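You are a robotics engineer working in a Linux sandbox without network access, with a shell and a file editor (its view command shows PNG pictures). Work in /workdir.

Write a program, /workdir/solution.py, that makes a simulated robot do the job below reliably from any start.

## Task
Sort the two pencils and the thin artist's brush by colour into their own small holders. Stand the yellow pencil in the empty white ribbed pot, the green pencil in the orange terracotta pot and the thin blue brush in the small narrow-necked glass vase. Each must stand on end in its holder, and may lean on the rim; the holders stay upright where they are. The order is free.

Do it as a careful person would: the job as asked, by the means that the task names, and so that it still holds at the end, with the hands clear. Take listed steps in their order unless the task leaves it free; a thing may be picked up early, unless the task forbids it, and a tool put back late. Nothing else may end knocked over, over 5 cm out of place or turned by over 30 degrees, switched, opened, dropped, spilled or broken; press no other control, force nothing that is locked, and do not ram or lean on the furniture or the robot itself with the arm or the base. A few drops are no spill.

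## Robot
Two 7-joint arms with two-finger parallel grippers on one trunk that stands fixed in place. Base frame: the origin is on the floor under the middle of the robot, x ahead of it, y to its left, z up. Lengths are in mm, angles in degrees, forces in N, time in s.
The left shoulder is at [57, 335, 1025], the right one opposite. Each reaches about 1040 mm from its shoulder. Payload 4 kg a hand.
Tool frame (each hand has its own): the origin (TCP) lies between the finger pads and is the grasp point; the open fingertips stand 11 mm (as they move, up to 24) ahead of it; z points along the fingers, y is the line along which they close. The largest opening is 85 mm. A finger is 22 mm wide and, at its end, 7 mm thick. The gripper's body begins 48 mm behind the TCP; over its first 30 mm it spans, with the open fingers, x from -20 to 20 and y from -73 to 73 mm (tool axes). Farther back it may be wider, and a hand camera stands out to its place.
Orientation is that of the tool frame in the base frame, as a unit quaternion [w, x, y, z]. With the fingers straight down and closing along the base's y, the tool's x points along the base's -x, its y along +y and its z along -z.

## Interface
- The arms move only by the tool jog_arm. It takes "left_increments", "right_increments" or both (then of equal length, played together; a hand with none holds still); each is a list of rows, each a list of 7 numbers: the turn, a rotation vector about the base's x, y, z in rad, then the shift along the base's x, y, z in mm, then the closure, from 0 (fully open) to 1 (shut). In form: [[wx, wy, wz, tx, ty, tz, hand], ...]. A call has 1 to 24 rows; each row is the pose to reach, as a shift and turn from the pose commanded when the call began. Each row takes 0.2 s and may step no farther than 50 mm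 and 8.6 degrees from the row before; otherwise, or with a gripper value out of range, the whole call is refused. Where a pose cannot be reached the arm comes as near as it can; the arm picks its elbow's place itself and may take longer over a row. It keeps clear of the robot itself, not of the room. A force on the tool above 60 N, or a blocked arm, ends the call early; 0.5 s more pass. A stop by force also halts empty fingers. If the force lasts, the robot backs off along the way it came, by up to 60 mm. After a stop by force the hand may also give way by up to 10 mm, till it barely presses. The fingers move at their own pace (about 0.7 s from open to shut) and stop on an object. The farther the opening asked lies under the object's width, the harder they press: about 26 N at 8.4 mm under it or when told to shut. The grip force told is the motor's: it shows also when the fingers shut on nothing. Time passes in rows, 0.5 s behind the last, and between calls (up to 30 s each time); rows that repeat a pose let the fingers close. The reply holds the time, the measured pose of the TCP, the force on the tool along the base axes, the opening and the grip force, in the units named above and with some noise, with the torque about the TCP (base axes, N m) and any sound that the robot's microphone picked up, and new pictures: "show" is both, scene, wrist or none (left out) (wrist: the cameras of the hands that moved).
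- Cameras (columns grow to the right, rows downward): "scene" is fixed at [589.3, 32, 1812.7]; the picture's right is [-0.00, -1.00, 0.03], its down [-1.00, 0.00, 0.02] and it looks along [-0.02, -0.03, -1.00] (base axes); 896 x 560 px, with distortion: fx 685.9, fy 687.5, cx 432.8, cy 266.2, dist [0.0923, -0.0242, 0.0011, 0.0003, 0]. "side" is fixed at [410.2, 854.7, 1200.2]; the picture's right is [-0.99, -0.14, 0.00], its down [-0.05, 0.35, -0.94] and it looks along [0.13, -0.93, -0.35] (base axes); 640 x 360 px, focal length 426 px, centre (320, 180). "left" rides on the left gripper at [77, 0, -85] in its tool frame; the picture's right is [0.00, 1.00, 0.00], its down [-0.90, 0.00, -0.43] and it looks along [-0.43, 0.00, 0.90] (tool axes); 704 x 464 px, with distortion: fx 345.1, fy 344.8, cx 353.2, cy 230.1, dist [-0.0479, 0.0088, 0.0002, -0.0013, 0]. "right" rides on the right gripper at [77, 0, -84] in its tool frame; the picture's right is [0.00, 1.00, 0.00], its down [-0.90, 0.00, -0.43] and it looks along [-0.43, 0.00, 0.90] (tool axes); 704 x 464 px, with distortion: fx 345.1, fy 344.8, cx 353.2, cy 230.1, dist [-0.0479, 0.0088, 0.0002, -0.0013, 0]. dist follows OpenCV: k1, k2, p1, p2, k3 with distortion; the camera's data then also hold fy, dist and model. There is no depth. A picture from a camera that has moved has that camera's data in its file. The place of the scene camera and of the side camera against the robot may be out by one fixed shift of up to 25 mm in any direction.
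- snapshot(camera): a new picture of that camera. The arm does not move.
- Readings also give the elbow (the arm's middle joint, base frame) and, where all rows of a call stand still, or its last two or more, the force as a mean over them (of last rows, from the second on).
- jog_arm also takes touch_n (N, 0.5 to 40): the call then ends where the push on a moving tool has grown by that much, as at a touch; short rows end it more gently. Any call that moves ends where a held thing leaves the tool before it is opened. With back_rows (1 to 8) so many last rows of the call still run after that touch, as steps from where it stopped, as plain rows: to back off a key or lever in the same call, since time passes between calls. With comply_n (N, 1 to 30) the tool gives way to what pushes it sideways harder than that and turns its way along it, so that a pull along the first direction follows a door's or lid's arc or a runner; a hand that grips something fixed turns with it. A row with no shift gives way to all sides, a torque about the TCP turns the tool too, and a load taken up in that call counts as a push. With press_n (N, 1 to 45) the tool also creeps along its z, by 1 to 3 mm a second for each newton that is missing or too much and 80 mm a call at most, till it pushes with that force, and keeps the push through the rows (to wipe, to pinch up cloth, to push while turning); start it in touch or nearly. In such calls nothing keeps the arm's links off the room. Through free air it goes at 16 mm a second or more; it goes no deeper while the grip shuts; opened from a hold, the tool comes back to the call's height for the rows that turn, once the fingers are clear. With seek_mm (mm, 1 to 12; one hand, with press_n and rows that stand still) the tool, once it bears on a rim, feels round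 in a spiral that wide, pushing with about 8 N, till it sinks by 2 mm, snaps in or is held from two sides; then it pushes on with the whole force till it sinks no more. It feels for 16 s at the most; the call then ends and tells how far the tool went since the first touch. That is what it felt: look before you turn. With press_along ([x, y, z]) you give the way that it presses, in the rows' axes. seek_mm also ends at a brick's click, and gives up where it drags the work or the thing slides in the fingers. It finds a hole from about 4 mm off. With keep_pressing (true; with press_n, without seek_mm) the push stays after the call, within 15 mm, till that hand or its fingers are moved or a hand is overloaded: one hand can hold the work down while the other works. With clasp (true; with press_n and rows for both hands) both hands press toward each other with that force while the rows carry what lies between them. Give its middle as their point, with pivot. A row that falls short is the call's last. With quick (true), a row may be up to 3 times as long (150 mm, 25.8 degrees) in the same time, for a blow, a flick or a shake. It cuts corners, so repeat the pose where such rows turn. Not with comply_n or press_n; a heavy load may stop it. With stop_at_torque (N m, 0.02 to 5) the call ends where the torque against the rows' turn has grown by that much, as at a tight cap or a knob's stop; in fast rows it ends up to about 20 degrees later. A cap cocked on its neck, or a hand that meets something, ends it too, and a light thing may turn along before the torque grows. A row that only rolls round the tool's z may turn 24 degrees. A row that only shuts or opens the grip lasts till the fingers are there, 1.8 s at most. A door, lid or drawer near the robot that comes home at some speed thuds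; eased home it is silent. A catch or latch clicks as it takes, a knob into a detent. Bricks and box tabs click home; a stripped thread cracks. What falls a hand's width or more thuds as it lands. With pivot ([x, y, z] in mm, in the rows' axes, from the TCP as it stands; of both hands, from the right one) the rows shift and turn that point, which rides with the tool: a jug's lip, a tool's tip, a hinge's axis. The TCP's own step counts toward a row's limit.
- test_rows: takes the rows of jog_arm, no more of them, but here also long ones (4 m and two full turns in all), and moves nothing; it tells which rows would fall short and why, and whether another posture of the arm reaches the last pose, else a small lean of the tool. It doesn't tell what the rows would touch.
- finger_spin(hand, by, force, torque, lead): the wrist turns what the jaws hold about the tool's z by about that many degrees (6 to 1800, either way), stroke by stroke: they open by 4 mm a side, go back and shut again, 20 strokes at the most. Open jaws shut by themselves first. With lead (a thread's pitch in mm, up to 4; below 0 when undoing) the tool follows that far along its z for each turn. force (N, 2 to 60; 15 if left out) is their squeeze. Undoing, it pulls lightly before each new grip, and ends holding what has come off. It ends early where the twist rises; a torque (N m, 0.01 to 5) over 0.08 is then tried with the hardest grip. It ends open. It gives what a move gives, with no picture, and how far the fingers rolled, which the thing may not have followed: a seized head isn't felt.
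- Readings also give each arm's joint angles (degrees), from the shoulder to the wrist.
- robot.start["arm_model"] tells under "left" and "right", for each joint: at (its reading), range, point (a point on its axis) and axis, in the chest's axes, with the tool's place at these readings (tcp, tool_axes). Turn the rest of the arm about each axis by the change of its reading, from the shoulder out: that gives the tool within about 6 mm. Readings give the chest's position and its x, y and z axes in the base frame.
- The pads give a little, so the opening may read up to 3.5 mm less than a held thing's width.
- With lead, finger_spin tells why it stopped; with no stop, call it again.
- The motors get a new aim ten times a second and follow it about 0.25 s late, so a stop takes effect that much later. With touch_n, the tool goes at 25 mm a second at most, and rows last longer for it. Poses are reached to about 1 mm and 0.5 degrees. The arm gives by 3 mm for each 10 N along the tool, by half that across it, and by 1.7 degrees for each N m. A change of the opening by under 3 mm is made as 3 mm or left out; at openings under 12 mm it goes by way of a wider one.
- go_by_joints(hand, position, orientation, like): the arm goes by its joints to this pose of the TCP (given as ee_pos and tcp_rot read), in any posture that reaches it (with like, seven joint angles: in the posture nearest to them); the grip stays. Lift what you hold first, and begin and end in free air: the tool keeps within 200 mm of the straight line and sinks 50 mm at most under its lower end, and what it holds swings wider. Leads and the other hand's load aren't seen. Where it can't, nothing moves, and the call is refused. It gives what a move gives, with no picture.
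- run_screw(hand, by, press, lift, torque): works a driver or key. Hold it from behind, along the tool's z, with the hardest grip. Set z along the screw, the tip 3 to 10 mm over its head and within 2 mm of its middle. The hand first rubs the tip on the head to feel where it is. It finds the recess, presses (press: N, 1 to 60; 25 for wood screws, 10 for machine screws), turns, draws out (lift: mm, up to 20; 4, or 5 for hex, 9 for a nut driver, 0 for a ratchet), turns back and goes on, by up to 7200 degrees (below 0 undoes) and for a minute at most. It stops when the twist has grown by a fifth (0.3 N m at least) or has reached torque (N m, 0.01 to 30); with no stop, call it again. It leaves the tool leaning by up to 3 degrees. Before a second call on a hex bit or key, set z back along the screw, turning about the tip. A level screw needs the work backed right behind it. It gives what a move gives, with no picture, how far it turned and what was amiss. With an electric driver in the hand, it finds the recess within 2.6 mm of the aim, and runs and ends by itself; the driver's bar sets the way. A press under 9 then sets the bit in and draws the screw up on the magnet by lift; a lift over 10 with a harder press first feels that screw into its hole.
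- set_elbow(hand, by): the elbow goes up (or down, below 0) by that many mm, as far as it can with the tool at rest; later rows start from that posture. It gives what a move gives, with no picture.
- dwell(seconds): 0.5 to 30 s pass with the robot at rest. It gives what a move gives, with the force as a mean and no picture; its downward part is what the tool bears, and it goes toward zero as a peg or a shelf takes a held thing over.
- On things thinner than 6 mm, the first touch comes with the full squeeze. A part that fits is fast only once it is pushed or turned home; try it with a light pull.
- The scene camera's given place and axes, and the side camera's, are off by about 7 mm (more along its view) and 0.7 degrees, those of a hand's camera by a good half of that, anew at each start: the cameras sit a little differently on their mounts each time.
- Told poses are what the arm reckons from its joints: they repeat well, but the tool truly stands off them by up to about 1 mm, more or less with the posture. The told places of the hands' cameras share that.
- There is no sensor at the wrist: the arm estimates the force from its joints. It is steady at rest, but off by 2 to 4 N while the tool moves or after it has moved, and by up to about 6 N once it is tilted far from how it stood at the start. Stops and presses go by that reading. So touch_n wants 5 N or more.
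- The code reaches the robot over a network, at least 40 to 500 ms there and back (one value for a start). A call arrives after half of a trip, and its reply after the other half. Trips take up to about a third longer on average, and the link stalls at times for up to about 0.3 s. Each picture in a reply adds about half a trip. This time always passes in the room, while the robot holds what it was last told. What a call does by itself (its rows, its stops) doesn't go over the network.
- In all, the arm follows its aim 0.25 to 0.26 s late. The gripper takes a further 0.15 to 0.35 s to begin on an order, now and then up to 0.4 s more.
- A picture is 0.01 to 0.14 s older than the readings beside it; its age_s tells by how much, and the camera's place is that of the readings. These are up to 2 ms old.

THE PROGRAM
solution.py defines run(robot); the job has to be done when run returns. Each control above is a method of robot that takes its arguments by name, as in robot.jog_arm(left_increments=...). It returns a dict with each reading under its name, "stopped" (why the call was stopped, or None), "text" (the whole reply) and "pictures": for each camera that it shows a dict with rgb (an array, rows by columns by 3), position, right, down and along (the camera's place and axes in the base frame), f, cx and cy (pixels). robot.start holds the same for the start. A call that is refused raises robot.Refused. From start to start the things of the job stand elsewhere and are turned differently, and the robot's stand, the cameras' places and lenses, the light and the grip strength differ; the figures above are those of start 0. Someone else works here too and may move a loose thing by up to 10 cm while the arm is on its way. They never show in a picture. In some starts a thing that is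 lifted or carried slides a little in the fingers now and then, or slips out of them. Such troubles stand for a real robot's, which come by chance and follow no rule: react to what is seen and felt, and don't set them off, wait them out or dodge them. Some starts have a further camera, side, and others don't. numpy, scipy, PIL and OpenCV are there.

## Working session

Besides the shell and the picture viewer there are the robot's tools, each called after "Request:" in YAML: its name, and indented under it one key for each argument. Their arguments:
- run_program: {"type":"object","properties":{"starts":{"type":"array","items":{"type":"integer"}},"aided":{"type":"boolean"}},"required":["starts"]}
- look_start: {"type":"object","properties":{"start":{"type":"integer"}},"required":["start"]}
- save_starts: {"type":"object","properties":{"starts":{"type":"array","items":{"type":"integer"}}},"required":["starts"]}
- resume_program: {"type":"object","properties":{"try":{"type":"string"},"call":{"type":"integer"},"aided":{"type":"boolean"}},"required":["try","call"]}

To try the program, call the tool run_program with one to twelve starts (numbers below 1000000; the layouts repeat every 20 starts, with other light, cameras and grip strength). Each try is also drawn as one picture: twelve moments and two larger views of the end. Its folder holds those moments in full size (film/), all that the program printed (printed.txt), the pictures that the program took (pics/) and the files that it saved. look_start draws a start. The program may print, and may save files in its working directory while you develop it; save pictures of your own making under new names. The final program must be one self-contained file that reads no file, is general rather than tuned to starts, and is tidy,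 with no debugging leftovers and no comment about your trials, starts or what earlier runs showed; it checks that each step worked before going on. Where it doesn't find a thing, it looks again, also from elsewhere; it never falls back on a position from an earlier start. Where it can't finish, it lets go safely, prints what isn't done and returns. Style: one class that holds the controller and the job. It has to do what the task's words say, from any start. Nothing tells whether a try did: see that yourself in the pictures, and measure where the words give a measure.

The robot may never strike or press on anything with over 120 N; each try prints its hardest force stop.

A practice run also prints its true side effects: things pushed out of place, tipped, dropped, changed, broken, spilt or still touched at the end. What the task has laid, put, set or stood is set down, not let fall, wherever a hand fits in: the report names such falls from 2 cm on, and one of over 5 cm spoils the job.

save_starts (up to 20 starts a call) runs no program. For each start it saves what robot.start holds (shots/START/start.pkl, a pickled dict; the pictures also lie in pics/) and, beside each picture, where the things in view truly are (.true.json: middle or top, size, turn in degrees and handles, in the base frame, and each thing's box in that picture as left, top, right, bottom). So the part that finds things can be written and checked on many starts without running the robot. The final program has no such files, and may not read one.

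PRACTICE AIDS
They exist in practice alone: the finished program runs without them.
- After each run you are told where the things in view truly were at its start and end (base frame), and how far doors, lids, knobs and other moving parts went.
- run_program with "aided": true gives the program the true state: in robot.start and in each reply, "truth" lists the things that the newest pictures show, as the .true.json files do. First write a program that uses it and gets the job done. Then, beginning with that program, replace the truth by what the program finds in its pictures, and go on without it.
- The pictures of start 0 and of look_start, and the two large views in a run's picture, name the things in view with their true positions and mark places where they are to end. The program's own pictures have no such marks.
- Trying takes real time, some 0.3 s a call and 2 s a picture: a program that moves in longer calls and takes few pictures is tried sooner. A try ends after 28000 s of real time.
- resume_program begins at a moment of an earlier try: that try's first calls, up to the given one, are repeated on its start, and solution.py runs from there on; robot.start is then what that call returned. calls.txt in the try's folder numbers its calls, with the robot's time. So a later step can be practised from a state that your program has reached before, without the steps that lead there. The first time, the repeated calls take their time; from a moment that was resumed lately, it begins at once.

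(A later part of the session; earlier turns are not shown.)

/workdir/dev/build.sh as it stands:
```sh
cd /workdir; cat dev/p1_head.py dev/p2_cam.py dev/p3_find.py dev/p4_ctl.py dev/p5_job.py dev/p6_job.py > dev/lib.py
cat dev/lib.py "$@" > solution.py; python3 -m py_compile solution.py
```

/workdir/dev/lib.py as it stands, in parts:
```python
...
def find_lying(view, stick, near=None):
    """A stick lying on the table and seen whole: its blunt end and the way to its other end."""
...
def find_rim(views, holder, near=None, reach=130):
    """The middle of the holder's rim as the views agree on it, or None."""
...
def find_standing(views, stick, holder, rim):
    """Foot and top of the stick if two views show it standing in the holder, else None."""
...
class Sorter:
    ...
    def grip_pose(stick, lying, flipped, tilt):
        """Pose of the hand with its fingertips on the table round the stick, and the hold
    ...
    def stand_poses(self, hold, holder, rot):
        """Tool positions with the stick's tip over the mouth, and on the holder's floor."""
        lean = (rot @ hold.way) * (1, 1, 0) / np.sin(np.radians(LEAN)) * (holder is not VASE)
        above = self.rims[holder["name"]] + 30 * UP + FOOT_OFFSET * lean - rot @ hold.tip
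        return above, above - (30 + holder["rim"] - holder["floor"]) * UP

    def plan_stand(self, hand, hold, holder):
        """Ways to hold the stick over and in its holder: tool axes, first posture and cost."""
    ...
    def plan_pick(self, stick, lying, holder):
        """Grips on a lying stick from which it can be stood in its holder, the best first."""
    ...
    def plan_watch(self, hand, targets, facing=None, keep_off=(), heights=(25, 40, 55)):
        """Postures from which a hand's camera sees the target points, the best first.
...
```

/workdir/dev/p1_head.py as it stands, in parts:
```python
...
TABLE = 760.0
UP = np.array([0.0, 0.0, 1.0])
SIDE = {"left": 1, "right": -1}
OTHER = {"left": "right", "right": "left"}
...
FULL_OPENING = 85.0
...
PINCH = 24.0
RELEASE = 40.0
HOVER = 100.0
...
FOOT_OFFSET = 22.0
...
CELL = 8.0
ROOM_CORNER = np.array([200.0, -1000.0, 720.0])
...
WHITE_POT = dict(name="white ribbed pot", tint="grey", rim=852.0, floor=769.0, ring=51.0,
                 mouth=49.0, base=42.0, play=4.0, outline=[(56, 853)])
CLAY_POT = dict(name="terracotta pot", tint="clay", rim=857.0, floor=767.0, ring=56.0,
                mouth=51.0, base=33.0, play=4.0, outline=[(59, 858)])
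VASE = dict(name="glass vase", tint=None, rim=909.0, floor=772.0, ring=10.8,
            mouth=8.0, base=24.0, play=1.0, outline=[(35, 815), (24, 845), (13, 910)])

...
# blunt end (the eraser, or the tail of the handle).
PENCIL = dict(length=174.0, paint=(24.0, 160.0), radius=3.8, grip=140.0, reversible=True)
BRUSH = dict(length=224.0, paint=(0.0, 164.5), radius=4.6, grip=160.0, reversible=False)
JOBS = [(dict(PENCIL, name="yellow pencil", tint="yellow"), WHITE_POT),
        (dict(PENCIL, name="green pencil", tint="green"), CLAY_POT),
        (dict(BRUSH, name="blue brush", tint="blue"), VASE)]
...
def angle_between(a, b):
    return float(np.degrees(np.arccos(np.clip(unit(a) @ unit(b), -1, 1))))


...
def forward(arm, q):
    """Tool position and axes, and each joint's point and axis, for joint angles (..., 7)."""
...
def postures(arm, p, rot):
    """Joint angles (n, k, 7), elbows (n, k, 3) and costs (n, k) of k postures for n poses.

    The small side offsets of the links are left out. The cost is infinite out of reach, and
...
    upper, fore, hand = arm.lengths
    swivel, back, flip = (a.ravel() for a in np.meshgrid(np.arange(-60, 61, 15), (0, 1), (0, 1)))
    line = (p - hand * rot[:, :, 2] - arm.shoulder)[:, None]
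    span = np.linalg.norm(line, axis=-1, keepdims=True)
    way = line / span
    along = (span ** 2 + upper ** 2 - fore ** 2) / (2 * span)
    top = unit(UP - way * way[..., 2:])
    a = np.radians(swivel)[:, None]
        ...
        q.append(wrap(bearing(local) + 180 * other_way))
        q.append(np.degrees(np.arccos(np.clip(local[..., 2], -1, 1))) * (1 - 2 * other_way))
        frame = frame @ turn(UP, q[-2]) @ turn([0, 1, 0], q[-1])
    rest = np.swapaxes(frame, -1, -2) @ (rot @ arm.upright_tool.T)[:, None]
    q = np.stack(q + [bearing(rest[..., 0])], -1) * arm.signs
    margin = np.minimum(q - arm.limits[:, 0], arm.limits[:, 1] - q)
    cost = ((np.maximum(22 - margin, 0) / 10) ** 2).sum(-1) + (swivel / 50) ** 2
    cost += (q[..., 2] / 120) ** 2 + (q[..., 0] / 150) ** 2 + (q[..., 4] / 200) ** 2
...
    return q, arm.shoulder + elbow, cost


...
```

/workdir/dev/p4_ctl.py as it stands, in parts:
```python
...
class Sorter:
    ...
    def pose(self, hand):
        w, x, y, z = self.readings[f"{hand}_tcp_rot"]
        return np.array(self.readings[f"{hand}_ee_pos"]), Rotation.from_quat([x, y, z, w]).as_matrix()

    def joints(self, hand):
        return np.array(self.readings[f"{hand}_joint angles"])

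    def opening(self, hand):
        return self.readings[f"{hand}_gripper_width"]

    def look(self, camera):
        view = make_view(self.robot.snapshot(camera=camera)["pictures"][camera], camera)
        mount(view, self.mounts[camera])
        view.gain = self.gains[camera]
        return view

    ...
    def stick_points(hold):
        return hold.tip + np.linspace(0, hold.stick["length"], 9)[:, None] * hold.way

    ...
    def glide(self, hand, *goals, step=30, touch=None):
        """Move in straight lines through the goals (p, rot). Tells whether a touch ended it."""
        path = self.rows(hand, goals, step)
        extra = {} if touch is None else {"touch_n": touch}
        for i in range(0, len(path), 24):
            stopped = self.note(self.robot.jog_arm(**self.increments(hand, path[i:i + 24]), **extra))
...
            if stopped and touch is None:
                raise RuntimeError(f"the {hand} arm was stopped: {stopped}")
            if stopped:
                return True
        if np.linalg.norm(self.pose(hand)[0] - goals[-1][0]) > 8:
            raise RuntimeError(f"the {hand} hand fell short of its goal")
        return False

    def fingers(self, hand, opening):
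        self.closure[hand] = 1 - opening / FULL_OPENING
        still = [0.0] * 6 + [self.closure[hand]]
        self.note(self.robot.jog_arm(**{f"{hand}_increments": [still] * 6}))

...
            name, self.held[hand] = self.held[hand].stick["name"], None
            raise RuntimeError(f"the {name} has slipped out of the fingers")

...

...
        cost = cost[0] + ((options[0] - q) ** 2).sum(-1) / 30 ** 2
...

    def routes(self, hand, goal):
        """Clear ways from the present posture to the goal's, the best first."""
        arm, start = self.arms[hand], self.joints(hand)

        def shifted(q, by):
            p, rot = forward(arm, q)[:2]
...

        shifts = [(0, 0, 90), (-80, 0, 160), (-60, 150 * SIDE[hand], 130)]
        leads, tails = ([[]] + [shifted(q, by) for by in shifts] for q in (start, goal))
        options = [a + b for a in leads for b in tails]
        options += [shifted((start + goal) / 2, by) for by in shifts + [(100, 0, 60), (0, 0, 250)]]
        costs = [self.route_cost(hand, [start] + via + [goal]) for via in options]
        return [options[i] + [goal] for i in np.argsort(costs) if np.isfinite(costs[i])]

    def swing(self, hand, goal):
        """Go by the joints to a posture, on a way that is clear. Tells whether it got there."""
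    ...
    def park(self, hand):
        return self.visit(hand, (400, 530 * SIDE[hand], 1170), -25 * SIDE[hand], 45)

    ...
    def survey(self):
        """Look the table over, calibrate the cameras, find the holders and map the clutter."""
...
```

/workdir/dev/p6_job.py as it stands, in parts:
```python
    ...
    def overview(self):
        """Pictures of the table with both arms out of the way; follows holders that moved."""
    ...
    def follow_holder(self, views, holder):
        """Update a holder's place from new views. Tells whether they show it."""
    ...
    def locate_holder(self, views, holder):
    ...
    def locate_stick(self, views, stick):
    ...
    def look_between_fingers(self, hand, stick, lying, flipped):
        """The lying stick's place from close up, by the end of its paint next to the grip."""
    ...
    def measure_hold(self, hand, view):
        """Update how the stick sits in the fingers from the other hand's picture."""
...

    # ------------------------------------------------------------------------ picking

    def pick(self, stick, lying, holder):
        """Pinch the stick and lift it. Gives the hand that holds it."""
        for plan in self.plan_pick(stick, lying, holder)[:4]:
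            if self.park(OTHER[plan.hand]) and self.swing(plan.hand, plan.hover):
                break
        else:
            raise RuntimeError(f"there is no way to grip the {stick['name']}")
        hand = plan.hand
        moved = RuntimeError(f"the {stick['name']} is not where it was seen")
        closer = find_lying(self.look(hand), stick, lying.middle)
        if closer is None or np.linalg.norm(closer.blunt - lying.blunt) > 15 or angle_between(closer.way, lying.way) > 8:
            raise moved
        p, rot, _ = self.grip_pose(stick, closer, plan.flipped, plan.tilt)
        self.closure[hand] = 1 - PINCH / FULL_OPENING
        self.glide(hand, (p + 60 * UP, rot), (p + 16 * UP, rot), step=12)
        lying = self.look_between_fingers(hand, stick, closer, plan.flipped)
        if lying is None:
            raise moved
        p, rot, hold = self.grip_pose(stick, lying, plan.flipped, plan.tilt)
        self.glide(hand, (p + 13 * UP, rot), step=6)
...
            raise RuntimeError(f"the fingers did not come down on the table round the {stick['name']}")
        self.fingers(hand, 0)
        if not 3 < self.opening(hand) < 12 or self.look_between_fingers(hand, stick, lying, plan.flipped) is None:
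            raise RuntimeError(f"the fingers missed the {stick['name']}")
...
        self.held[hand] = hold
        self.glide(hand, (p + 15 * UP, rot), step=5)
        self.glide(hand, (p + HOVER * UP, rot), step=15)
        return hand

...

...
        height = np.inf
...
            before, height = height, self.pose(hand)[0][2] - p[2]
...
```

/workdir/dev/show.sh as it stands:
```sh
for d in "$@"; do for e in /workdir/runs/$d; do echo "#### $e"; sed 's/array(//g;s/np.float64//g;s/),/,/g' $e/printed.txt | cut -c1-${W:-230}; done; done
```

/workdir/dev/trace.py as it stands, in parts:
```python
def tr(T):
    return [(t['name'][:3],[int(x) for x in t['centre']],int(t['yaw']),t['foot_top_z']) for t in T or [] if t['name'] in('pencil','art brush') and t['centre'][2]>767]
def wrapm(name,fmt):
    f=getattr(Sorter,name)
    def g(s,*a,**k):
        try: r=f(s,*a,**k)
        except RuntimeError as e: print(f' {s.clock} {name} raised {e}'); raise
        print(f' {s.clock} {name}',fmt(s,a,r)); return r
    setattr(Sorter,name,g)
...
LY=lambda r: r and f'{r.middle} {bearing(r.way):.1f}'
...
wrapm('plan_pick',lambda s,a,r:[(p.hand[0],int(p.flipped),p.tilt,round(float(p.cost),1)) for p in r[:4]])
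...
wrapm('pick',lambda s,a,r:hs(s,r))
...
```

```bash
cd /workdir; python3 - <<'E'
import re
def sub(f,a,b,n=1):
    s=open(f).read(); assert a in s,(f,a); open(f,'w').write(s.replace(a,b,n))
sub('dev/p1_head.py',"""    cost[(margin.min(-1) < 4) | (along[..., 0] > upper) | (span[..., 0] > upper + fore)] = np.inf
""","""    spare = upper + fore - span[..., 0]
    cost += (np.maximum(45 - spare, 0) / 20) ** 2
    cost[(margin.min(-1) < 4) | (along[..., 0] > upper) | (spare < 8)] = np.inf
""")
sub('dev/p1_head.py',"""    grows near the joints' ends and as the elbow swings away from the top.""","""    grows near the joints' ends, near full stretch and as the elbow swings away from the top.""")
sub('dev/p1_head.py',"grip=146.0","grip=140.0")
sub('dev/p1_head.py',"CELL = 8.0","ATTEMPTS = 9\nCELL = 8.0")
sub('dev/p4_ctl.py',"            self.check_hold(hand)\n            if stopped and touch is None:","            self.check_hold(hand, stopped)\n            if stopped and touch is None:")
sub('dev/p4_ctl.py',"        self.check_hold(hand)\n        if stopped:","        self.check_hold(hand, stopped)\n        if stopped:")
sub('dev/p4_ctl.py',"""    def check_hold(self, hand):
        if self.held[hand] is not None and self.opening(hand) < 1.2:""","""    def check_hold(self, hand, stopped):
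        if self.held[hand] is not None and (self.opening(hand) < 1.2 or "left the tool" in (stopped or "")):""")
s=open('dev/p6_job.py').read()
i=s.index("    # ------------------------------------------------------------------------ picking")
s=s[:i]+'''    # ------------------------------------------------------------------------ picking

    def pick(self, stick, lying, holder):
        """Pinch the stick and lift it. Gives the hand that holds it."""
        for plan in self.plan_pick(stick, lying, holder)[:4]:
            if self.park(OTHER[plan.hand]) and self.swing(plan.hand, plan.hover):
                break
        else:
            raise RuntimeError(f"there is no way to grip the {stick['name']}")
        hand = plan.hand
        moved = RuntimeError(f"the {stick['name']} is not where it was seen")
        closer = find_lying(self.look(hand), stick, lying.middle)
        if closer is None or np.linalg.norm(closer.blunt - lying.blunt) > 15 or angle_between(closer.way, lying.way) > 8:
            raise moved
        p, rot, _ = self.grip_pose(stick, closer, plan.flipped, plan.tilt)
        self.closure[hand] = 1 - PINCH / FULL_OPENING
        self.glide(hand, (p + 60 * UP, rot), (p + 16 * UP, rot), step=12)
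        lying = self.look_between_fingers(hand, stick, closer, plan.flipped)
        if lying is None:
            raise moved
        p, rot, hold = self.grip_pose(stick, lying, plan.flipped, plan.tilt)
        self.glide(hand, (p + 13 * UP, rot), step=6)
        if self.lower(hand, p, rot, 7) > 3:
            raise RuntimeError(f"the fingers did not come down on the table round the {stick['name']}")
        self.fingers(hand, 0)
        if not 3 < self.opening(hand) < 12 or self.look_between_fingers(hand, stick, lying, plan.flipped) is None:
            raise RuntimeError(f"the fingers missed the {stick['name']}")
        hold.taken_at = (p, rot, self.joints(hand))
        self.held[hand] = hold
        self.glide(hand, (p + 15 * UP, rot), step=5)
        self.glide(hand, (p + HOVER * UP, rot), step=15)
        return hand

    def lower(self, hand, p, rot, beyond):
        """Go down gently to a touch, at most so far beyond p. Gives the height over p there.

        An early touch counts only when it repeats, since the arm's force reading wanders."""
        height = np.inf
        while self.glide(hand, (p - beyond * UP, rot), step=2.5, touch=6):
            before, height = height, self.pose(hand)[0][2] - p[2]
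            if height < 3 or before - height < 1.5:
                return height
        return -beyond

    def lay_back(self, hand):
        """Put the held stick down where it was taken."""
        p, rot, q = self.held[hand].taken_at
        self.park(OTHER[hand])
        if not self.swing(hand, self.nearest_posture(hand, p + HOVER * UP, rot, q)):
            raise RuntimeError(f"there is no way back for the {self.held[hand].stick['name']}")
        self.glide(hand, (p + 12 * UP, rot), step=5, touch=12)
        self.lower(hand, p, rot, 7)
        self.held[hand] = None
        self.withdraw(hand, PINCH)

    def withdraw(self, hand, opening):
        """Let go, draw the fingers straight back and rise."""
        self.fingers(hand, opening)
        p, rot = self.pose(hand)
        self.glide(hand, (p - 55 * rot[:, 2], rot), (p - 60 * rot[:, 2] + 60 * UP, rot), step=12)
        self.fingers(hand, FULL_OPENING)

    # ------------------------------------------------------------------------ standing

    def stand(self, hand, holder):
        """Stand the held stick in its holder; after a hitch, lift it clear and start over."""
        for attempt in range(5):
            try:
                rot = self.carry(hand, holder, attempt)
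                self.insert(hand, holder, self.aim(hand, holder, rot, attempt))
                return
            except RuntimeError as trouble:
                if self.held[hand] is None:
                    raise
                print(f"Lining up again: {trouble}.")
            p, rot = self.pose(hand)
            rise = holder["rim"] + 30 - (p + rot @ self.held[hand].tip)[2]
            if rise > 0:
                self.glide(hand, (p + rise * UP, rot), step=8)
            self.park(OTHER[hand])
            self.follow_holder([self.look(camera) for camera in (OTHER[hand], "scene")], holder)
        raise RuntimeError(f"nothing could be stood in the {holder['name']}")

    def carry(self, hand, holder, attempt):
        """Turn the stick upright over its holder. Gives the tool's axes there."""
        rot, q, cost = self.plan_stand(hand, self.held[hand], holder)
        cost = cost + (((q - self.joints(hand)) / 150) ** 2).sum(-1)
        if attempt > 1:
            cost += 5 * (rot[:, :, 2] @ self.pose(hand)[1][:, 2] > np.cos(np.radians(18)))
        for i in np.argsort(cost)[:5]:
            if np.isfinite(cost[i]) and self.swing(hand, q[i]):
                return rot[i]
        raise RuntimeError(f"there is no way to the {holder['name']}")

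    def aim(self, hand, holder, rot, attempt):
        """Line the stick up over the mouth by the other hand's camera. Gives the tool's axes."""
        hold, helper = self.held[hand], OTHER[hand]
        wanted = rot @ hold.way
        p, now = self.pose(hand)
        targets = np.array([self.rims[holder["name"]] + 5 * UP, p + now @ hold.tip,
                            p + now @ (hold.tip + 110 * hold.way)])
        spots = self.plan_watch(helper, targets, now[:, 1], [-150 * UP, -150 * UP - 60 * now[:, 2]], (35, 45, 55))
        if not any(self.swing(helper, spot) for spot in spots[min(3 * attempt, len(spots) // 2):][:4]):
            raise RuntimeError(f"there is no view of the {holder['name']}")
        for _ in range(6):
            view = self.look(helper)
            self.rims[holder["name"]] = self.check_rim(view, holder, 12)
            if not self.measure_hold(hand, view):
                break
            rot = Rotation.align_vectors([wanted], [rot @ hold.way])[0].as_matrix() @ rot
            above = self.stand_poses(hold, holder, rot)[0] - 14 * UP
            p, now = self.pose(hand)
            miss = above + rot @ hold.tip - p - now @ hold.tip
            if np.linalg.norm(miss * (1, 1, 0.3)) < holder["play"] and angle_between(now @ hold.way, wanted) < holder["play"]:
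                return rot
            lift = min(np.linalg.norm(miss[:2]), 20) * UP
            self.glide(hand, (above + lift, rot), (above, rot), step=8)
        raise RuntimeError(f"the {hold.stick['name']} could not be lined up with the {holder['name']}")

    def check_rim(self, view, holder, tolerance):
        """The rim's middle in this view, which has to show it where it is known to be."""
        known = self.rims[holder["name"]]
        rim = find_rim([view], holder, known, reach=12)
        if rim is None or np.linalg.norm(rim.centre - known) > tolerance:
            raise RuntimeError(f"the {holder['name']} is not where it was seen")
        return rim.centre

    def insert(self, hand, holder, rot):
        """Lower the stick till it stands on the holder's floor, let go and draw back."""
        hold = self.held[hand]
        above, down = self.stand_poses(hold, holder, rot)
        if self.lower(hand, above - 45 * UP, rot, 0) > 3:
            raise RuntimeError(f"the {hold.stick['name']} met the rim of the {holder['name']}")
        self.check_rim(self.look(OTHER[hand]), holder, 5)
        self.glide(hand, (down + 20 * UP, rot), step=5, touch=6)
        if not -14 < self.lower(hand, down, rot, 15) < 18:
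            raise RuntimeError(f"the {hold.stick['name']} did not meet the floor of the {holder['name']}")
        p, rot = self.pose(hand)
        self.standing[hold.stick["name"]] = tuple(p + self.stick_points(hold)[[0, -1]] @ rot.T)
        self.held[hand] = None
        self.withdraw(hand, RELEASE)

    def confirm(self, views, stick, holder):
        """Tell whether the views show the stick standing in the holder, and note how."""
        found = holder["name"] in self.rims and find_standing(views, stick, holder, self.rims[holder["name"]])
        if found:
            self.standing[stick["name"]] = found
        return bool(found)

    def recover(self):
        """Put down what is held and bring both hands, open, to a safe height."""
        for hand in SIDE:
            if self.held[hand] is not None:
                self.lay_back(hand)
            elif self.pose(hand)[0][2] < TABLE + 180 and self.opening(hand) < 80:
                self.withdraw(hand, PINCH)
            elif self.opening(hand) < 80:
                self.fingers(hand, FULL_OPENING)

    # ------------------------------------------------------------------------ the whole job

    def work(self):
        self.survey()
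        tries = {stick["name"]: 0 for stick, _ in JOBS}
        while True:
            views = self.overview()
            for stick, holder in JOBS:
                if tries[stick["name"]]:
                    self.confirm(views, stick, holder)
            left = [job for job in JOBS if job[0]["name"] not in self.standing and tries[job[0]["name"]] < 4]
            if not left:
                break
            stick, holder = min(left, key=lambda job: tries[job[0]["name"]] // 3)
            tries[stick["name"]] += 1
            try:
                self.locate_holder(views, holder)
                self.stand(self.pick(stick, self.locate_stick(views, stick), holder), holder)
            except RuntimeError as trouble:
                print(f"Trying again: {trouble}.")
                self.recover()
'''
open('dev/p6_job.py','w').write(s)
sub('dev/p4_ctl.py','''        def shifted(q, by):
            p, rot = forward(arm, q)[:2]
            options, _, cost = postures(arm, (p + by)[None], rot[None])
            cost = cost[0] + ((options[0] - q) ** 2).sum(-1) / 30 ** 2
            return [options[0, cost.argmin()]] if np.isfinite(cost.min()) else []
''','''        def shifted(q, by):
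            p, rot = forward(arm, q)[:2]
            near = self.nearest_posture(hand, p + by, rot, q)
            return [] if near is None else [near]
''')
sub('dev/p4_ctl.py','''    def routes(self, hand, goal):''','''    def nearest_posture(self, hand, p, rot, q):
        options, _, cost = postures(self.arms[hand], p[None], rot[None])
        cost = cost[0] + ((options[0] - q) ** 2).sum(-1) / 30 ** 2
        return options[0, cost.argmin()] if np.isfinite(cost.min()) else None

    def routes(self, hand, goal):''')
sub('dev/p1_head.py',"mouth=49.0, base=42.0,","mouth=49.0, base=42.0, play=4.0,")
sub('dev/p1_head.py',"mouth=51.0, base=33.0,","mouth=51.0, base=33.0, play=4.0,")
sub('dev/p1_head.py',"mouth=8.0, base=24.0,","mouth=8.0, base=24.0, play=1.0,")
sub('dev/trace.py',"wrapm('lower',lambda s,a,r:(bool(r),s.pose(a[0])[0]-a[1]))","wrapm('lower',lambda s,a,r:(round(float(r),1),s.readings[a[0]+'_force']))\nwrapm('check_rim',lambda s,a,r:r)")
s=open('dev/trace.py').read()
s=s.replace("wrapm('aim',lambda s,a,r:s.rims[a[1]['name']])\n","").replace("wrapm('look_between_fingers',lambda s,a,r:LY(r))\n","")
s=s.replace("int(t['yaw']),t['tilt'])","int(t['yaw']),t['foot_top_z'])").replace(",tr(a[0][-1].truth)))","))")
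open('dev/trace.py','w').write(s)
E
sh dev/build.sh dev/dbg.py dev/trace.py
```

```text
(no output)
```

Request:
run_program:
  starts: [0,2]
  aided: true

```text
start 0: the program ran to its end; ended at 400 s after 169 calls; force stops 0; side effects: none; picture: runs/011_start0/film.png
truly, at the start (base frame, mm): pencil middle [583.0, 273.0, 764.0], turned 102.0 degrees; ribbed pot middle [775.0, 104.0, 807.0], turned -91.0 degrees; pencil middle [584.0, 39.0, 764.0], turned -55.0 degrees; spare pot top [789.0, -54.0, 767.0], turned 173.0 degrees; art brush middle [580.0, -80.0, 765.0], turned 0.0 degrees; bud vase top [457.0, -224.0, 772.0], turned -62.0 degrees; small moss ball middle [745.0, 335.0, 850.0], turned -90.0 degrees; moss crumb middle [714.0, 253.0, 763.0], turned -22.0 degrees; grey pot middle [745.0, 335.0, 791.0], turned -90.0 degrees; bud vase middle [457.0, -224.0, 835.0], turned -62.0 degrees; moss crumb middle [732.0, 203.0, 764.0], turned -59.0 degrees; moss crumb middle [740.0, 265.0, 764.0], turned 2.0 degrees; moss crumb middle [770.0, 244.0, 764.0], turned -75.0 degrees; hand vacuum power button middle [766.0, 533.0, 912.0], slid to -0.0 (shut 0.0, open 2.0); moss crumb middle [792.0, 279.0, 764.0], turned 8.0 degrees
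truly, at the end (base frame, mm): pencil middle [816.0, 87.0, 850.0], turned -26.0 degrees; ribbed pot middle [775.0, 104.0, 807.0], turned -91.0 degrees; pencil middle [798.0, -33.0, 831.0], turned -105.0 degrees; spare pot top [789.0, -54.0, 767.0], turned 173.0 degrees; art brush middle [457.0, -225.0, 884.0], turned -109.0 degrees; bud vase top [457.0, -224.0, 772.0], turned -62.0 degrees; hand vacuum power button middle [766.0, 533.0, 912.0], slid to -0.0 (shut 0.0, open 2.0)
truly, parts that move: hand vacuum power button slides from 0 (shut) to 2 (open) mm: -0 at the start, -0 to -0 on the way, -0 at the end; ink pad lid turns from 0 (shut) to 172 (open) degrees: 172 at the start, 172 to 172 on the way, 172 at the end; specimen scale tare button slides from 0 (shut) to 2 (open) mm: -0 at the start, -0 to -0 on the way, -0 at the end
ool; the commanded pose is now the measured one
 239.2 pick raised the green pencil has slipped out of the fingers
Trying again: the green pencil has slipped out of the fingers.
 254.5 confirm ('yellow', (array([819.5,  88. , 853.4]), 14))
 254.5 confirm ('green', False)
 254.5 locate_stick ('green', '[599.3   9.2 763.8] -40.0')
 254.5 plan_pick [('r', 1, 20, 1.5), ('r', 1, 10, 1.6), ('r', 0, 10, 2.1), ('l', 1, 20, 2.1)]
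 270.9 lower (-0.3, [0.6, 0.6, 2.2])
 277.4 pick w=7.6 tip [-119.7   67.5] ang 70.0 mid [601.6   5.7 862.9]
 283.5 carry ('w=7.6 tip [-119.7   67.5] ang 70.0 mid [803.6 -13.  972. ]', [0.26, 0.8, -0.54])
 292.1 check_rim [790.3 -53.8 857. ]
 292.1 measure_hold (True, 'w=7.6 tip [-116.5   66.6] ang 70.0 mid [803.  -12.3 975.5]', [('pen', [816, 87, 850], -26, [766.0, 935.0]), ('pen', [803, -13, 976], -105, [891.0, 1061.0])], 40)
 294.2 check_rim [790.3 -53.9 857. ]
 294.2 measure_hold (True, 'w=7.6 tip [-116.4   66.3] ang 69.9 mid [803.4 -14.5 958. ]', [('pen', [816, 87, 850], -26, [766.0, 935.0]), ('pen', [804, -15, 958], -105, [873.0, 1043.0])], 41)
 298.2 lower (0.0, [2.6, 1.9, -0.1])
 298.2 check_rim [790.3 -54.  857. ]
 305.0 lower (-1.6, [1.3, 3.0, 1.1])
 325.4 confirm ('yellow', (array([819.5,  88. , 853.4]), 14))
 325.4 confirm ('green', (array([798.5, -29.9, 832.2]), 41))
 325.4 locate_stick ('blue', '[583.2 -80.3 764.6] -11.2')
 325.4 plan_pick [('r', 0, 10, 5.5), ('r', 0, 0, 5.8)]
 342.6 lower (0.3, [2.7, 0.5, 1.1])
 349.0 pick w=8.9 tip [-154.6   48.5] ang 80.0 mid [579.6 -80.2 865.2]
 360.5 carry ('w=7.9 tip [-154.6   48.5] ang 80.0 mid [ 454.8 -220.  1054. ]', [-0.1, 0.98, -0.17])
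 365.8 check_rim [ 457.8 -223.4  909. ]
 365.8 measure_hold (True, 'w=7.9 tip [-144.8   76.3] ang 69.5 mid [ 453.6 -212.3 1057.3]', [('pen', [816, 87, 850], -26, [766.0, 935.0]), ('pen', [798, -33, 831], -105, [765.0, 896.0]), ('art', [453, -213, 1057], -87, [945.0, 1169.0])], 49)
 369.1 check_rim [ 457.7 -223.5  909. ]
 369.1 measure_hold (True, 'w=7.9 tip [-144.1   76. ] ang 69.7 mid [ 458.2 -222.3 1037.7]', [('pen', [816, 87, 850], -26, [766.0, 935.0]), ('pen', [798, -33, 831], -105, [765.0, 896.0]), ('art', [458, -224, 1037], 105, [924.0, 1150.0])], 50)
 373.0 lower (0.0, [3.8, 1.4, -0.6])
 373.0 check_rim [ 457.7 -223.6  909. ]
 381.3 lower (1.9, [4.0, 0.3, -0.5])
 398.0 confirm ('yellow', (array([819.5,  88. , 853.4]), 14))
 398.0 confirm ('green', (array([800.8, -30.4, 832.3]), 41))
 398.0 confirm ('blue', (array([ 455.7, -230.2,  882.8]), 8))

start 2: the program ran to its end; ended at 897 s after 430 calls; force stops 0; side effects: none; picture: runs/011_start2/film.png
truly, at the start (base frame, mm): pencil middle [641.0, 99.0, 764.0], turned -119.0 degrees; ribbed pot middle [846.0, 71.0, 807.0], turned -91.0 degrees; pencil middle [486.0, -14.0, 764.0], turned 112.0 degrees; spare pot top [680.0, -94.0, 767.0], turned -57.0 degrees; art brush middle [538.0, -224.0, 765.0], turned 95.0 degrees; bud vase top [635.0, -254.0, 772.0], turned 108.0 degrees; small moss ball middle [745.0, 285.0, 850.0], turned -90.0 degrees; bud vase middle [635.0, -254.0, 835.0], turned 108.0 degrees; moss crumb middle [714.0, 203.0, 763.0], turned -22.0 degrees; moss crumb middle [732.0, 153.0, 764.0], turned -59.0 degrees; terracotta pot middle [680.0, -94.0, 809.0], turned -57.0 degrees; moss crumb middle [740.0, 215.0, 764.0], turned 2.0 degrees; grey pot middle [745.0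, 285.0, 791.0], turned -90.0 degrees
truly, at the end (base frame, mm): pencil middle [866.0, 78.0, 829.0], turned -154.0 degrees; ribbed pot middle [846.0, 71.0, 807.0], turned -91.0 degrees; pencil middle [726.0, -85.0, 850.0], turned 16.0 degrees; spare pot top [681.0, -94.0, 767.0], turned -58.0 degrees; art brush middle [635.0, -254.0, 885.0], turned 62.0 degrees; bud vase top [635.0, -254.0, 772.0], turned 108.0 degrees; hand vacuum power button middle [766.0, 483.0, 912.0], slid to -0.0 (shut 0.0, open 2.0)
truly, parts that move: hand vacuum power button slides from 0 (shut) to 2 (open) mm: -0 at the start, -0 to -0 on the way, -0 at the end; ink pad lid turns from 0 (shut) to 172 (open) degrees: 172 at the start, 172 to 172 on the way, 172 at the end; specimen scale tare button slides from 0 (shut) to 2 (open) mm: -0 at the start, -0 to -0 on the way, -0 at the end
29], -154, [764.0, 895.0]), ('art', [635, -253, 1038], 93, [925.0, 1150.0])], 124)
 796.8 check_rim [ 635.5 -253.8  909. ]
 796.8 measure_hold (True, 'w=8.3 tip [-139.1   77.7] ang 68.4 mid [ 634.2 -253.9 1037.7]', [('pen', [866, 78, 829], -154, [764.0, 895.0]), ('art', [634, -254, 1038], 71, [925.0, 1151.0])], 125)
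 798.2 check_rim [ 634.5 -253.8  909. ]
 798.2 measure_hold (True, 'w=8.3 tip [-139.1   77.8] ang 68.4 mid [ 635.4 -253.3 1036.8]', [('pen', [866, 78, 829], -154, [764.0, 895.0]), ('art', [635, -254, 1037], 70, [925.0, 1150.0])], 126)
 799.6 check_rim [ 634.5 -253.8  909. ]
 799.6 measure_hold (True, 'w=8.3 tip [-139.8   77.6] ang 68.4 mid [ 634.5 -254.9 1036.7]', [('pen', [866, 78, 829], -154, [764.0, 895.0]), ('art', [634, -255, 1038], 87, [925.0, 1151.0])], 127)
 801.0 check_rim [ 634.6 -253.8  909. ]
 801.0 measure_hold (True, 'w=8.3 tip [-139.5   77.9] ang 68.4 mid [ 634.8 -253.3 1037.1]', [('pen', [866, 78, 829], -154, [764.0, 895.0]), ('art', [634, -253, 1038], 71, [926.0, 1151.0])], 128)
 804.5 lower (0.0, [-0.6, -0.8, 5.0])
 804.5 check_rim [ 635.3 -253.7  909. ]
 812.7 lower (-0.6, [-0.4, -0.2, 6.4])
 830.6 confirm ('yellow', (array([866.8,  77.6, 829.6]), 46))
 830.6 confirm ('green', False)
 830.6 confirm ('blue', (array([ 637.3, -255.7,  883.7]), 5))
 830.6 locate_stick ('green', '[487.2 -14.1 763.8] 114.5')
 830.6 plan_pick [('r', 0, 10, 1.1), ('l', 0, 20, 1.2), ('r', 0, 20, 1.3), ('l', 0, 10, 1.4)]
 845.6 lower (0.1, [2.0, -1.3, 2.5])
 851.3 pick w=6.4 tip [-134.8   45.8] ang 80.0 mid [488.7 -16.8 864.4]
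 859.7 carry ('w=6.4 tip [-134.8   45.8] ang 80.0 mid [720.8 -86.  971.4]', [0.9, 0.19, -0.39])
 863.0 check_rim [682.4 -95.4 857. ]
 863.0 measure_hold (True, 'w=6.4 tip [-132.    44.4] ang 80.5 mid [721.4 -86.  974.9]', [('pen', [866, 78, 829], -154, [764.0, 895.0]), ('pen', [722, -86, 976], 13, [891.0, 1061.0]), ('art', [635, -254, 885], 62, [772.0, 997.0])], 136)
 864.6 check_rim [682.2 -95.5 857. ]
 864.6 measure_hold (True, 'w=6.4 tip [-130.8   44.4] ang 80.4 mid [722.8 -86.3 958.2]', [('pen', [866, 78, 829], -154, [764.0, 895.0]), ('pen', [723, -86, 958], 11, [873.0, 1043.0]), ('art', [635, -254, 885], 62, [772.0, 997.0])], 137)
 868.2 lower (0.0, [-0.6, -5.2, 4.5])
 868.2 check_rim [683.  -94.8 857. ]
 874.6 lower (-0.1, [-2.4, -3.9, 6.3])
 896.1 confirm ('yellow', (array([873.2,  79.3, 833.6]), 42))
 896.1 confirm ('green', (array([727.4, -86.2, 851.8]), 13))
 896.1 confirm ('blue', (array([ 636.5, -256.4,  884. ]), 1))
```

```bash
cd /workdir; W=170 sh dev/show.sh 011_start0 | head -32; W=190 sh dev/show.sh 011_start2 | grep -v "check_rim \[\|confirm" | sed "s/('pen', \[866[^)]*), //" | head -90
```

```text
#### /workdir/runs/011_start0
survey 70.3 cpu 30 15 {'white ribbed pot': [775.2, 104. , 852. ], 'terracotta pot': [790. , -53.8, 857. ], 'glass vase': [ 457.4, -223. ,  909. ])}
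 70.3 locate_stick ('yellow', '[583.3 274.7 763.8] 102.5')
 70.3 plan_pick [('l', 0, 10, 0.8, ('l', 0, 20, 0.9, ('l', 1, 10, 1.3, ('l', 1, 20, 1.3)]
 122.0 lower (-0.2, [-1.2, 1.1, -0.3])
 128.7 pick w=6.9 tip [-134.8   45.8] ang 80.0 mid [584.2 271.  864. ]
 135.7 carry ('w=6.9 tip [-134.8   45.8] ang 80.0 mid [812.9  85.6 965.7]', [0.84, -0.37, -0.39])
 139.7 check_rim [776.4 103.8 852. ]
 139.7 measure_hold (True, 'w=6.9 tip [-134.    45.3] ang 80.6 mid [813.2  85.6 967.4]', [('pen', [813, 86, 969], -26, [884.0, 1054.0])], 19)
 141.6 check_rim [776.7 103.7 852. ]
 141.6 measure_hold (True, 'w=6.9 tip [-134.3   44.8] ang 80.7 mid [813.9  87.3 952.4]', [('pen', [814, 87, 954], -26, [869.0, 1039.0])], 20)
 145.6 lower (0.0, [-2.1, 2.0, 0.7])
 145.6 check_rim [776.6 103.7 852. ]
 152.5 lower (-5.2, [-2.4, -0.8, -0.2])
 172.2 confirm ('yellow', ([819.5,  88. , 853.4], 14))
 172.2 locate_stick ('green', '[584.6  40.  763.8] -54.4')
 172.2 plan_pick [('r', 0, 20, 0.8, ('r', 0, 10, 0.8, ('r', 1, 20, 1.5, ('r', 1, 10, 1.6)]
 193.4 lower (-0.0, [1.6, -0.2, 0.5])
 199.7 pick w=7.6 tip [-125.3   69.6] ang 70.0 mid [581.1  43.2 862.8]
   STOP 202.0 stopped (right hand): the held thing left the tool; the commanded pose is now the measured one
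 202.0 carry raised the green pencil has slipped out of the fingers
Trying again: the green pencil has slipped out of the fingers.
 216.6 confirm ('yellow', ([819.5,  88. , 853.4], 14))
 216.6 confirm ('green', False)
 216.6 locate_stick ('green', '[603.5   6.1 763.8] -42.4')
 216.6 plan_pick [('r', 1, 20, 1.5, ('r', 1, 10, 1.6, ('r', 0, 10, 1.8, ('l', 1, 20, 1.9)]
 233.0 lower (-0.1, [0.7, -1.2, 1.0])
   STOP 239.2 stopped in row 6 (right hand): the held thing left the tool; the commanded pose is now the measured one
 239.2 pick raised the green pencil has slipped out of the fingers
Trying again: the green pencil has slipped out of the fingers.
 254.5 confirm ('yellow', ([819.5,  88. , 853.4], 14))
 254.5 confirm ('green', False)
#### /workdir/runs/011_start2
survey 63.7 cpu 30 15 {'white ribbed pot': [846.7,  70.2, 852. ], 'terracotta pot': [681.1, -95.8, 857. ], 'glass vase': [ 635.3, -254.8,  909. ])}
 63.7 locate_stick ('yellow', '[641.7  98.6 763.8] -118.4')
 63.7 plan_pick [('l', 0, 10, 0.8, ('l', 0, 20, 0.9, ('r', 0, 20, 1.3, ('r', 0, 10, 1.5)]
 104.1 pick raised the yellow pencil is not where it was seen
Trying again: the yellow pencil is not where it was seen.
 117.9 locate_stick ('yellow', '[682.3  29.2 763.8] -117.4')
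 117.9 plan_pick [('l', 1, 10, 4.0, ('l', 1, 0, 4.1)]
 137.7 lower (-0.1, [-0.8, 0.1, 0.9])
 143.8 pick w=6.4 tip [-128.8   44.8] ang 80.0 mid [683.5  26.3 862.9]
 152.6 carry ('w=6.4 tip [-128.8   44.8] ang 80.0 mid [883.2  85.9 966.4]', [0.84, 0.37, -0.39])
 156.1 measure_hold (True, 'w=6.4 tip [-130.8   47.7] ang 79.7 mid [884.7  86.8 963.9]', [('pen', [885, 86, 969], -155, [884.0, 1054.0])], 24)
 160.5 lower (0.0, [-1.7, 1.7, 1.2])
 167.3 lower (-8.4, [-0.9, 0.7, 2.1])
 191.3 locate_stick ('green', '[486.9 -15.5 763.8] 112.4')
 191.3 plan_pick [('r', 0, 20, 0.9, ('r', 0, 10, 1.0, ('l', 0, 20, 1.2, ('l', 0, 10, 1.3)]
 206.7 lower (0.3, [-0.6, -1.2, 1.3])
 212.5 pick w=7.7 tip [-125.3   69.6] ang 70.0 mid [488.9 -17.3 864.1]
 218.2 carry ('w=7.7 tip [-125.3   69.6] ang 70.0 mid [677.  -54.1 972.2]', [-0.09, 0.83, -0.54])
 229.6 measure_hold (True, 'w=7.7 tip [-121.8   68.6] ang 70.1 mid [676.4 -52.3 975.6]', [('pen', [866, 78, 829], -154, [764.0, 895.0], ('pen', [677, -52, 976], 99, [891.0, 1061.0])], 32)
 231.3 measure_hold (True, 'w=7.7 tip [-121.7   68.9] ang 69.9 mid [678.  -54.2 957.9]', [('pen', [866, 78, 829], -154, [764.0, 895.0], ('pen', [678, -54, 958], 100, [874.0, 1043.0])], 33)
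 234.9 lower (0.0, [-1.6, 0.7, 4.9])
 234.9 check_rim raised the terracotta pot is not where it was seen
Lining up again: the terracotta pot is not where it was seen.
 249.9 carry ('w=7.7 tip [-121.7   68.9] ang 69.9 mid [677.  -53.3 972.1]', [-0.09, 0.83, -0.55])
 260.9 measure_hold (True, 'w=6.7 tip [-120.6   68.9] ang 70.2 mid [677.  -52.6 972.8]', [('pen', [866, 78, 829], -154, [764.0, 895.0], ('pen', [678, -53, 972], 102, [887.0, 1057.0])], 37)
 262.4 measure_hold (True, 'w=6.7 tip [-120.    68.4] ang 70.2 mid [676.5 -53.8 958.1]', [('pen', [866, 78, 829], -154, [764.0, 895.0], ('pen', [678, -54, 957], 102, [872.0, 1042.0])], 38)
 266.1 lower (0.0, [-0.3, 0.7, 2.9])
 266.1 check_rim raised the terracotta pot is not where it was seen
Lining up again: the terracotta pot is not where it was seen.
 282.0 carry ('w=6.7 tip [-120.    68.4] ang 70.2 mid [694.4 -55.5 972.3]', [0.26, 0.8, -0.54])
 291.1 measure_hold (True, 'w=6.7 tip [-121.3   69. ] ang 70.8 mid [694.6 -54.6 970.7]', [('pen', [866, 78, 829], -154, [764.0, 895.0], ('pen', [695, -55, 971], 77, [886.0, 1056.0])], 42)
 295.7 lower (0.0, [0.5, -2.1, 4.3])
 295.7 check_rim raised the terracotta pot is not where it was seen
Lining up again: the terracotta pot is not where it was seen.
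 309.7 carry ('w=6.7 tip [-121.3   69. ] ang 70.8 mid [677.3 -52.8 972.4]', [-0.09, 0.84, -0.53])
 316.1 measure_hold (True, 'w=6.7 tip [-119.6   69.8] ang 69.8 mid [677.2 -52.6 973.3]', [('pen', [866, 78, 829], -154, [764.0, 895.0], ('pen', [678, -53, 973], 99, [887.0, 1058.0])], 46)
 317.6 measure_hold (True, 'w=6.7 tip [-120.3   69.8] ang 69.8 mid [677.7 -54.2 956.9]', [('pen', [866, 78, 829], -154, [764.0, 895.0], ('pen', [678, -55, 957], 100, [872.0, 1041.0])], 47)
 321.2 lower (0.0, [-3.3, -0.8, 2.8])
 321.2 check_rim raised the terracotta pot is not where it was seen
Lining up again: the terracotta pot is not where it was seen.
 332.7 carry ('w=6.7 tip [-120.3   69.8] ang 69.8 mid [694.7 -55.  971.8]', [0.26, 0.8, -0.55])
 340.2 measure_hold (True, 'w=6.7 tip [-120.4   69.3] ang 70.0 mid [694.3 -54.8 971.9]', [('pen', [866, 78, 829], -154, [764.0, 895.0], ('pen', [695, -55, 972], 74, [887.0, 1056.0])], 51)
 341.8 check_rim raised the terracotta pot is not where it was seen
Lining up again: the terracotta pot is not where it was seen.
Trying again: nothing could be stood in the terracotta pot.
 364.6 lower (1.3, [-0.3, -0.6, 4.8])
 379.3 locate_stick ('green', '[488.1 -15.  763.8] 113.1')
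 379.3 plan_pick [('r', 0, 20, 0.9, ('r', 0, 10, 1.0, ('l', 0, 20, 1.2, ('l', 0, 10, 1.3)]
 394.4 lower (0.2, [-0.1, -0.9, 2.4])
 400.3 pick w=6.7 tip [-125.3   69.6] ang 70.0 mid [489.1 -17.6 863.1]
 405.9 carry ('w=6.7 tip [-125.3   69.6] ang 70.0 mid [677.3 -52.7 971.3]', [-0.09, 0.83, -0.54])
 417.3 measure_hold (True, 'w=6.4 tip [-121.9   67.9] ang 70.4 mid [676.8 -51.5 975.4]', [('pen', [866, 78, 829], -154, [764.0, 895.0], ('pen', [677, -51, 976], 97, [891.0, 1061.0])], 61)
 419.1 measure_hold (True, 'w=6.4 tip [-121.5   68. ] ang 70.4 mid [677.2 -54.1 958. ]', [('pen', [866, 78, 829], -154, [764.0, 895.0], ('pen', [677, -54, 958], 98, [873.0, 1043.0])], 62)
 422.7 lower (0.0, [-0.2, 0.7, 3.4])
 422.7 check_rim raised the terracotta pot is not where it was seen
Lining up again: the terracotta pot is not where it was seen.
 437.7 carry ('w=6.4 tip [-121.5   68. ] ang 70.4 mid [677.1 -53.  971.6]', [-0.09, 0.84, -0.54])
 448.8 measure_hold (True, 'w=6.4 tip [-123.1   68. ] ang 70.4 mid [677.1 -53.8 970.5]', [('pen', [866, 78, 829], -154, [764.0, 895.0], ('pen', [677, -53, 972], 99, [887.0, 1057.0])], 66)
 453.4 lower (0.0, [-0.9, 0.7, 4.5])
 453.4 check_rim raised the terracotta pot is not where it was seen
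Lining up again: the terracotta pot is not where it was seen.
 469.5 carry ('w=6.4 tip [-123.1   68. ] ang 70.4 mid [693.6 -55.2 971.9]', [0.26, 0.8, -0.54])
 478.6 measure_hold (True, 'w=6.4 tip [-122.7   68.8] ang 70.5 mid [694.2 -53.9 971.5]', [('pen', [866, 78, 829], -154, [764.0, 895.0], ('pen', [694, -54, 973], 73, [888.0, 1058.0])], 70)
 480.1 check_rim raised the terracotta pot is not where it was seen
Lining up again: the terracotta pot is not where it was seen.
 493.3 carry ('w=6.4 tip [-122.7   68.8] ang 70.5 mid [678.1 -52.9 971.7]', [-0.09, 0.84, -0.54])
 499.7 check_rim raised the terracotta pot is not where it was seen
Lining up again: the terracotta pot is not where it was seen.
 509.1 carry ('w=6.4 tip [-122.7   68.8] ang 70.5 mid [694.5 -54.1 972.5]', [0.26, 0.8, -0.54])
 516.7 measure_hold (True, 'w=6.4 tip [-122.2   68.3] ang 70.2 mid [694.5 -54.8 973. ]', [('pen', [866, 78, 829], -154, [764.0, 895.0], ('pen', [695, -55, 974], 72, [889.0, 1059.0])], 77)
 518.3 check_rim raised the terracotta pot is not where it was seen
Lining up again: the terracotta pot is not where it was seen.
Trying again: nothing could be stood in the terracotta pot.
 540.2 lower (0.3, [0.1, -0.7, 3.3])
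 554.9 locate_stick ('green', '[487.2 -15.6 763.8] 113.9')
 554.9 plan_pick [('r', 0, 20, 0.9, ('r', 0, 10, 1.0, ('l', 0, 20, 1.2, ('l', 0, 10, 1.4)]
 570.0 lower (0.2, [0.4, -1.5, 3.5])
 575.9 pick w=7.7 tip [-125.3   69.6] ang 70.0 mid [487.9 -17.7 863.4]
 581.5 carry ('w=7.7 tip [-125.3   69.6] ang 70.0 mid [678.1 -53.3 972. ]', [-0.09, 0.83, -0.54])
 593.0 measure_hold (True, 'w=7.7 tip [-122.9   67.9] ang 70.6 mid [677.7 -52.  974.7]', [('pen', [866, 78, 829], -154, [764.0, 895.0], ('pen', [678, -52, 976], 99, [891.0, 1061.0])], 87)
 594.6 measure_hold (True, 'w=7.7 tip [-121.9   68.1] ang 70.3 mid [676.5 -54.6 958.4]', [('pen', [866, 78, 829], -154, [764.0, 895.0], ('pen', [677, -55, 959], 99, [874.0, 1044.0])], 88)
 598.2 lower (0.0, [0.9, 0.1, 3.4])
 598.2 check_rim raised the terracotta pot is not where it was seen
Lining up again: the terracotta pot is not where it was seen.
 613.2 carry ('w=7.7 tip [-121.9   68.1] ang 70.3 mid [676.8 -52.8 971.8]', [-0.09, 0.84, -0.54])
 624.2 check_rim raised the terracotta pot is not where it was seen
Lining up again: the terracotta pot is not where it was seen.
 638.3 carry ('w=6.7 tip [-121.9   68.1] ang 70.3 mid [693.7 -54.5 971.8]', [0.26, 0.8, -0.54])
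 647.4 measure_hold (True, 'w=6.7 tip [-121.    67.8] ang 71.2 mid [694.4 -53.5 972.4]', [('pen', [866, 78, 829], -154, [764.0, 895.0], ('pen', [695, -54, 972], 77, [887.0, 1057.0])], 95)
```

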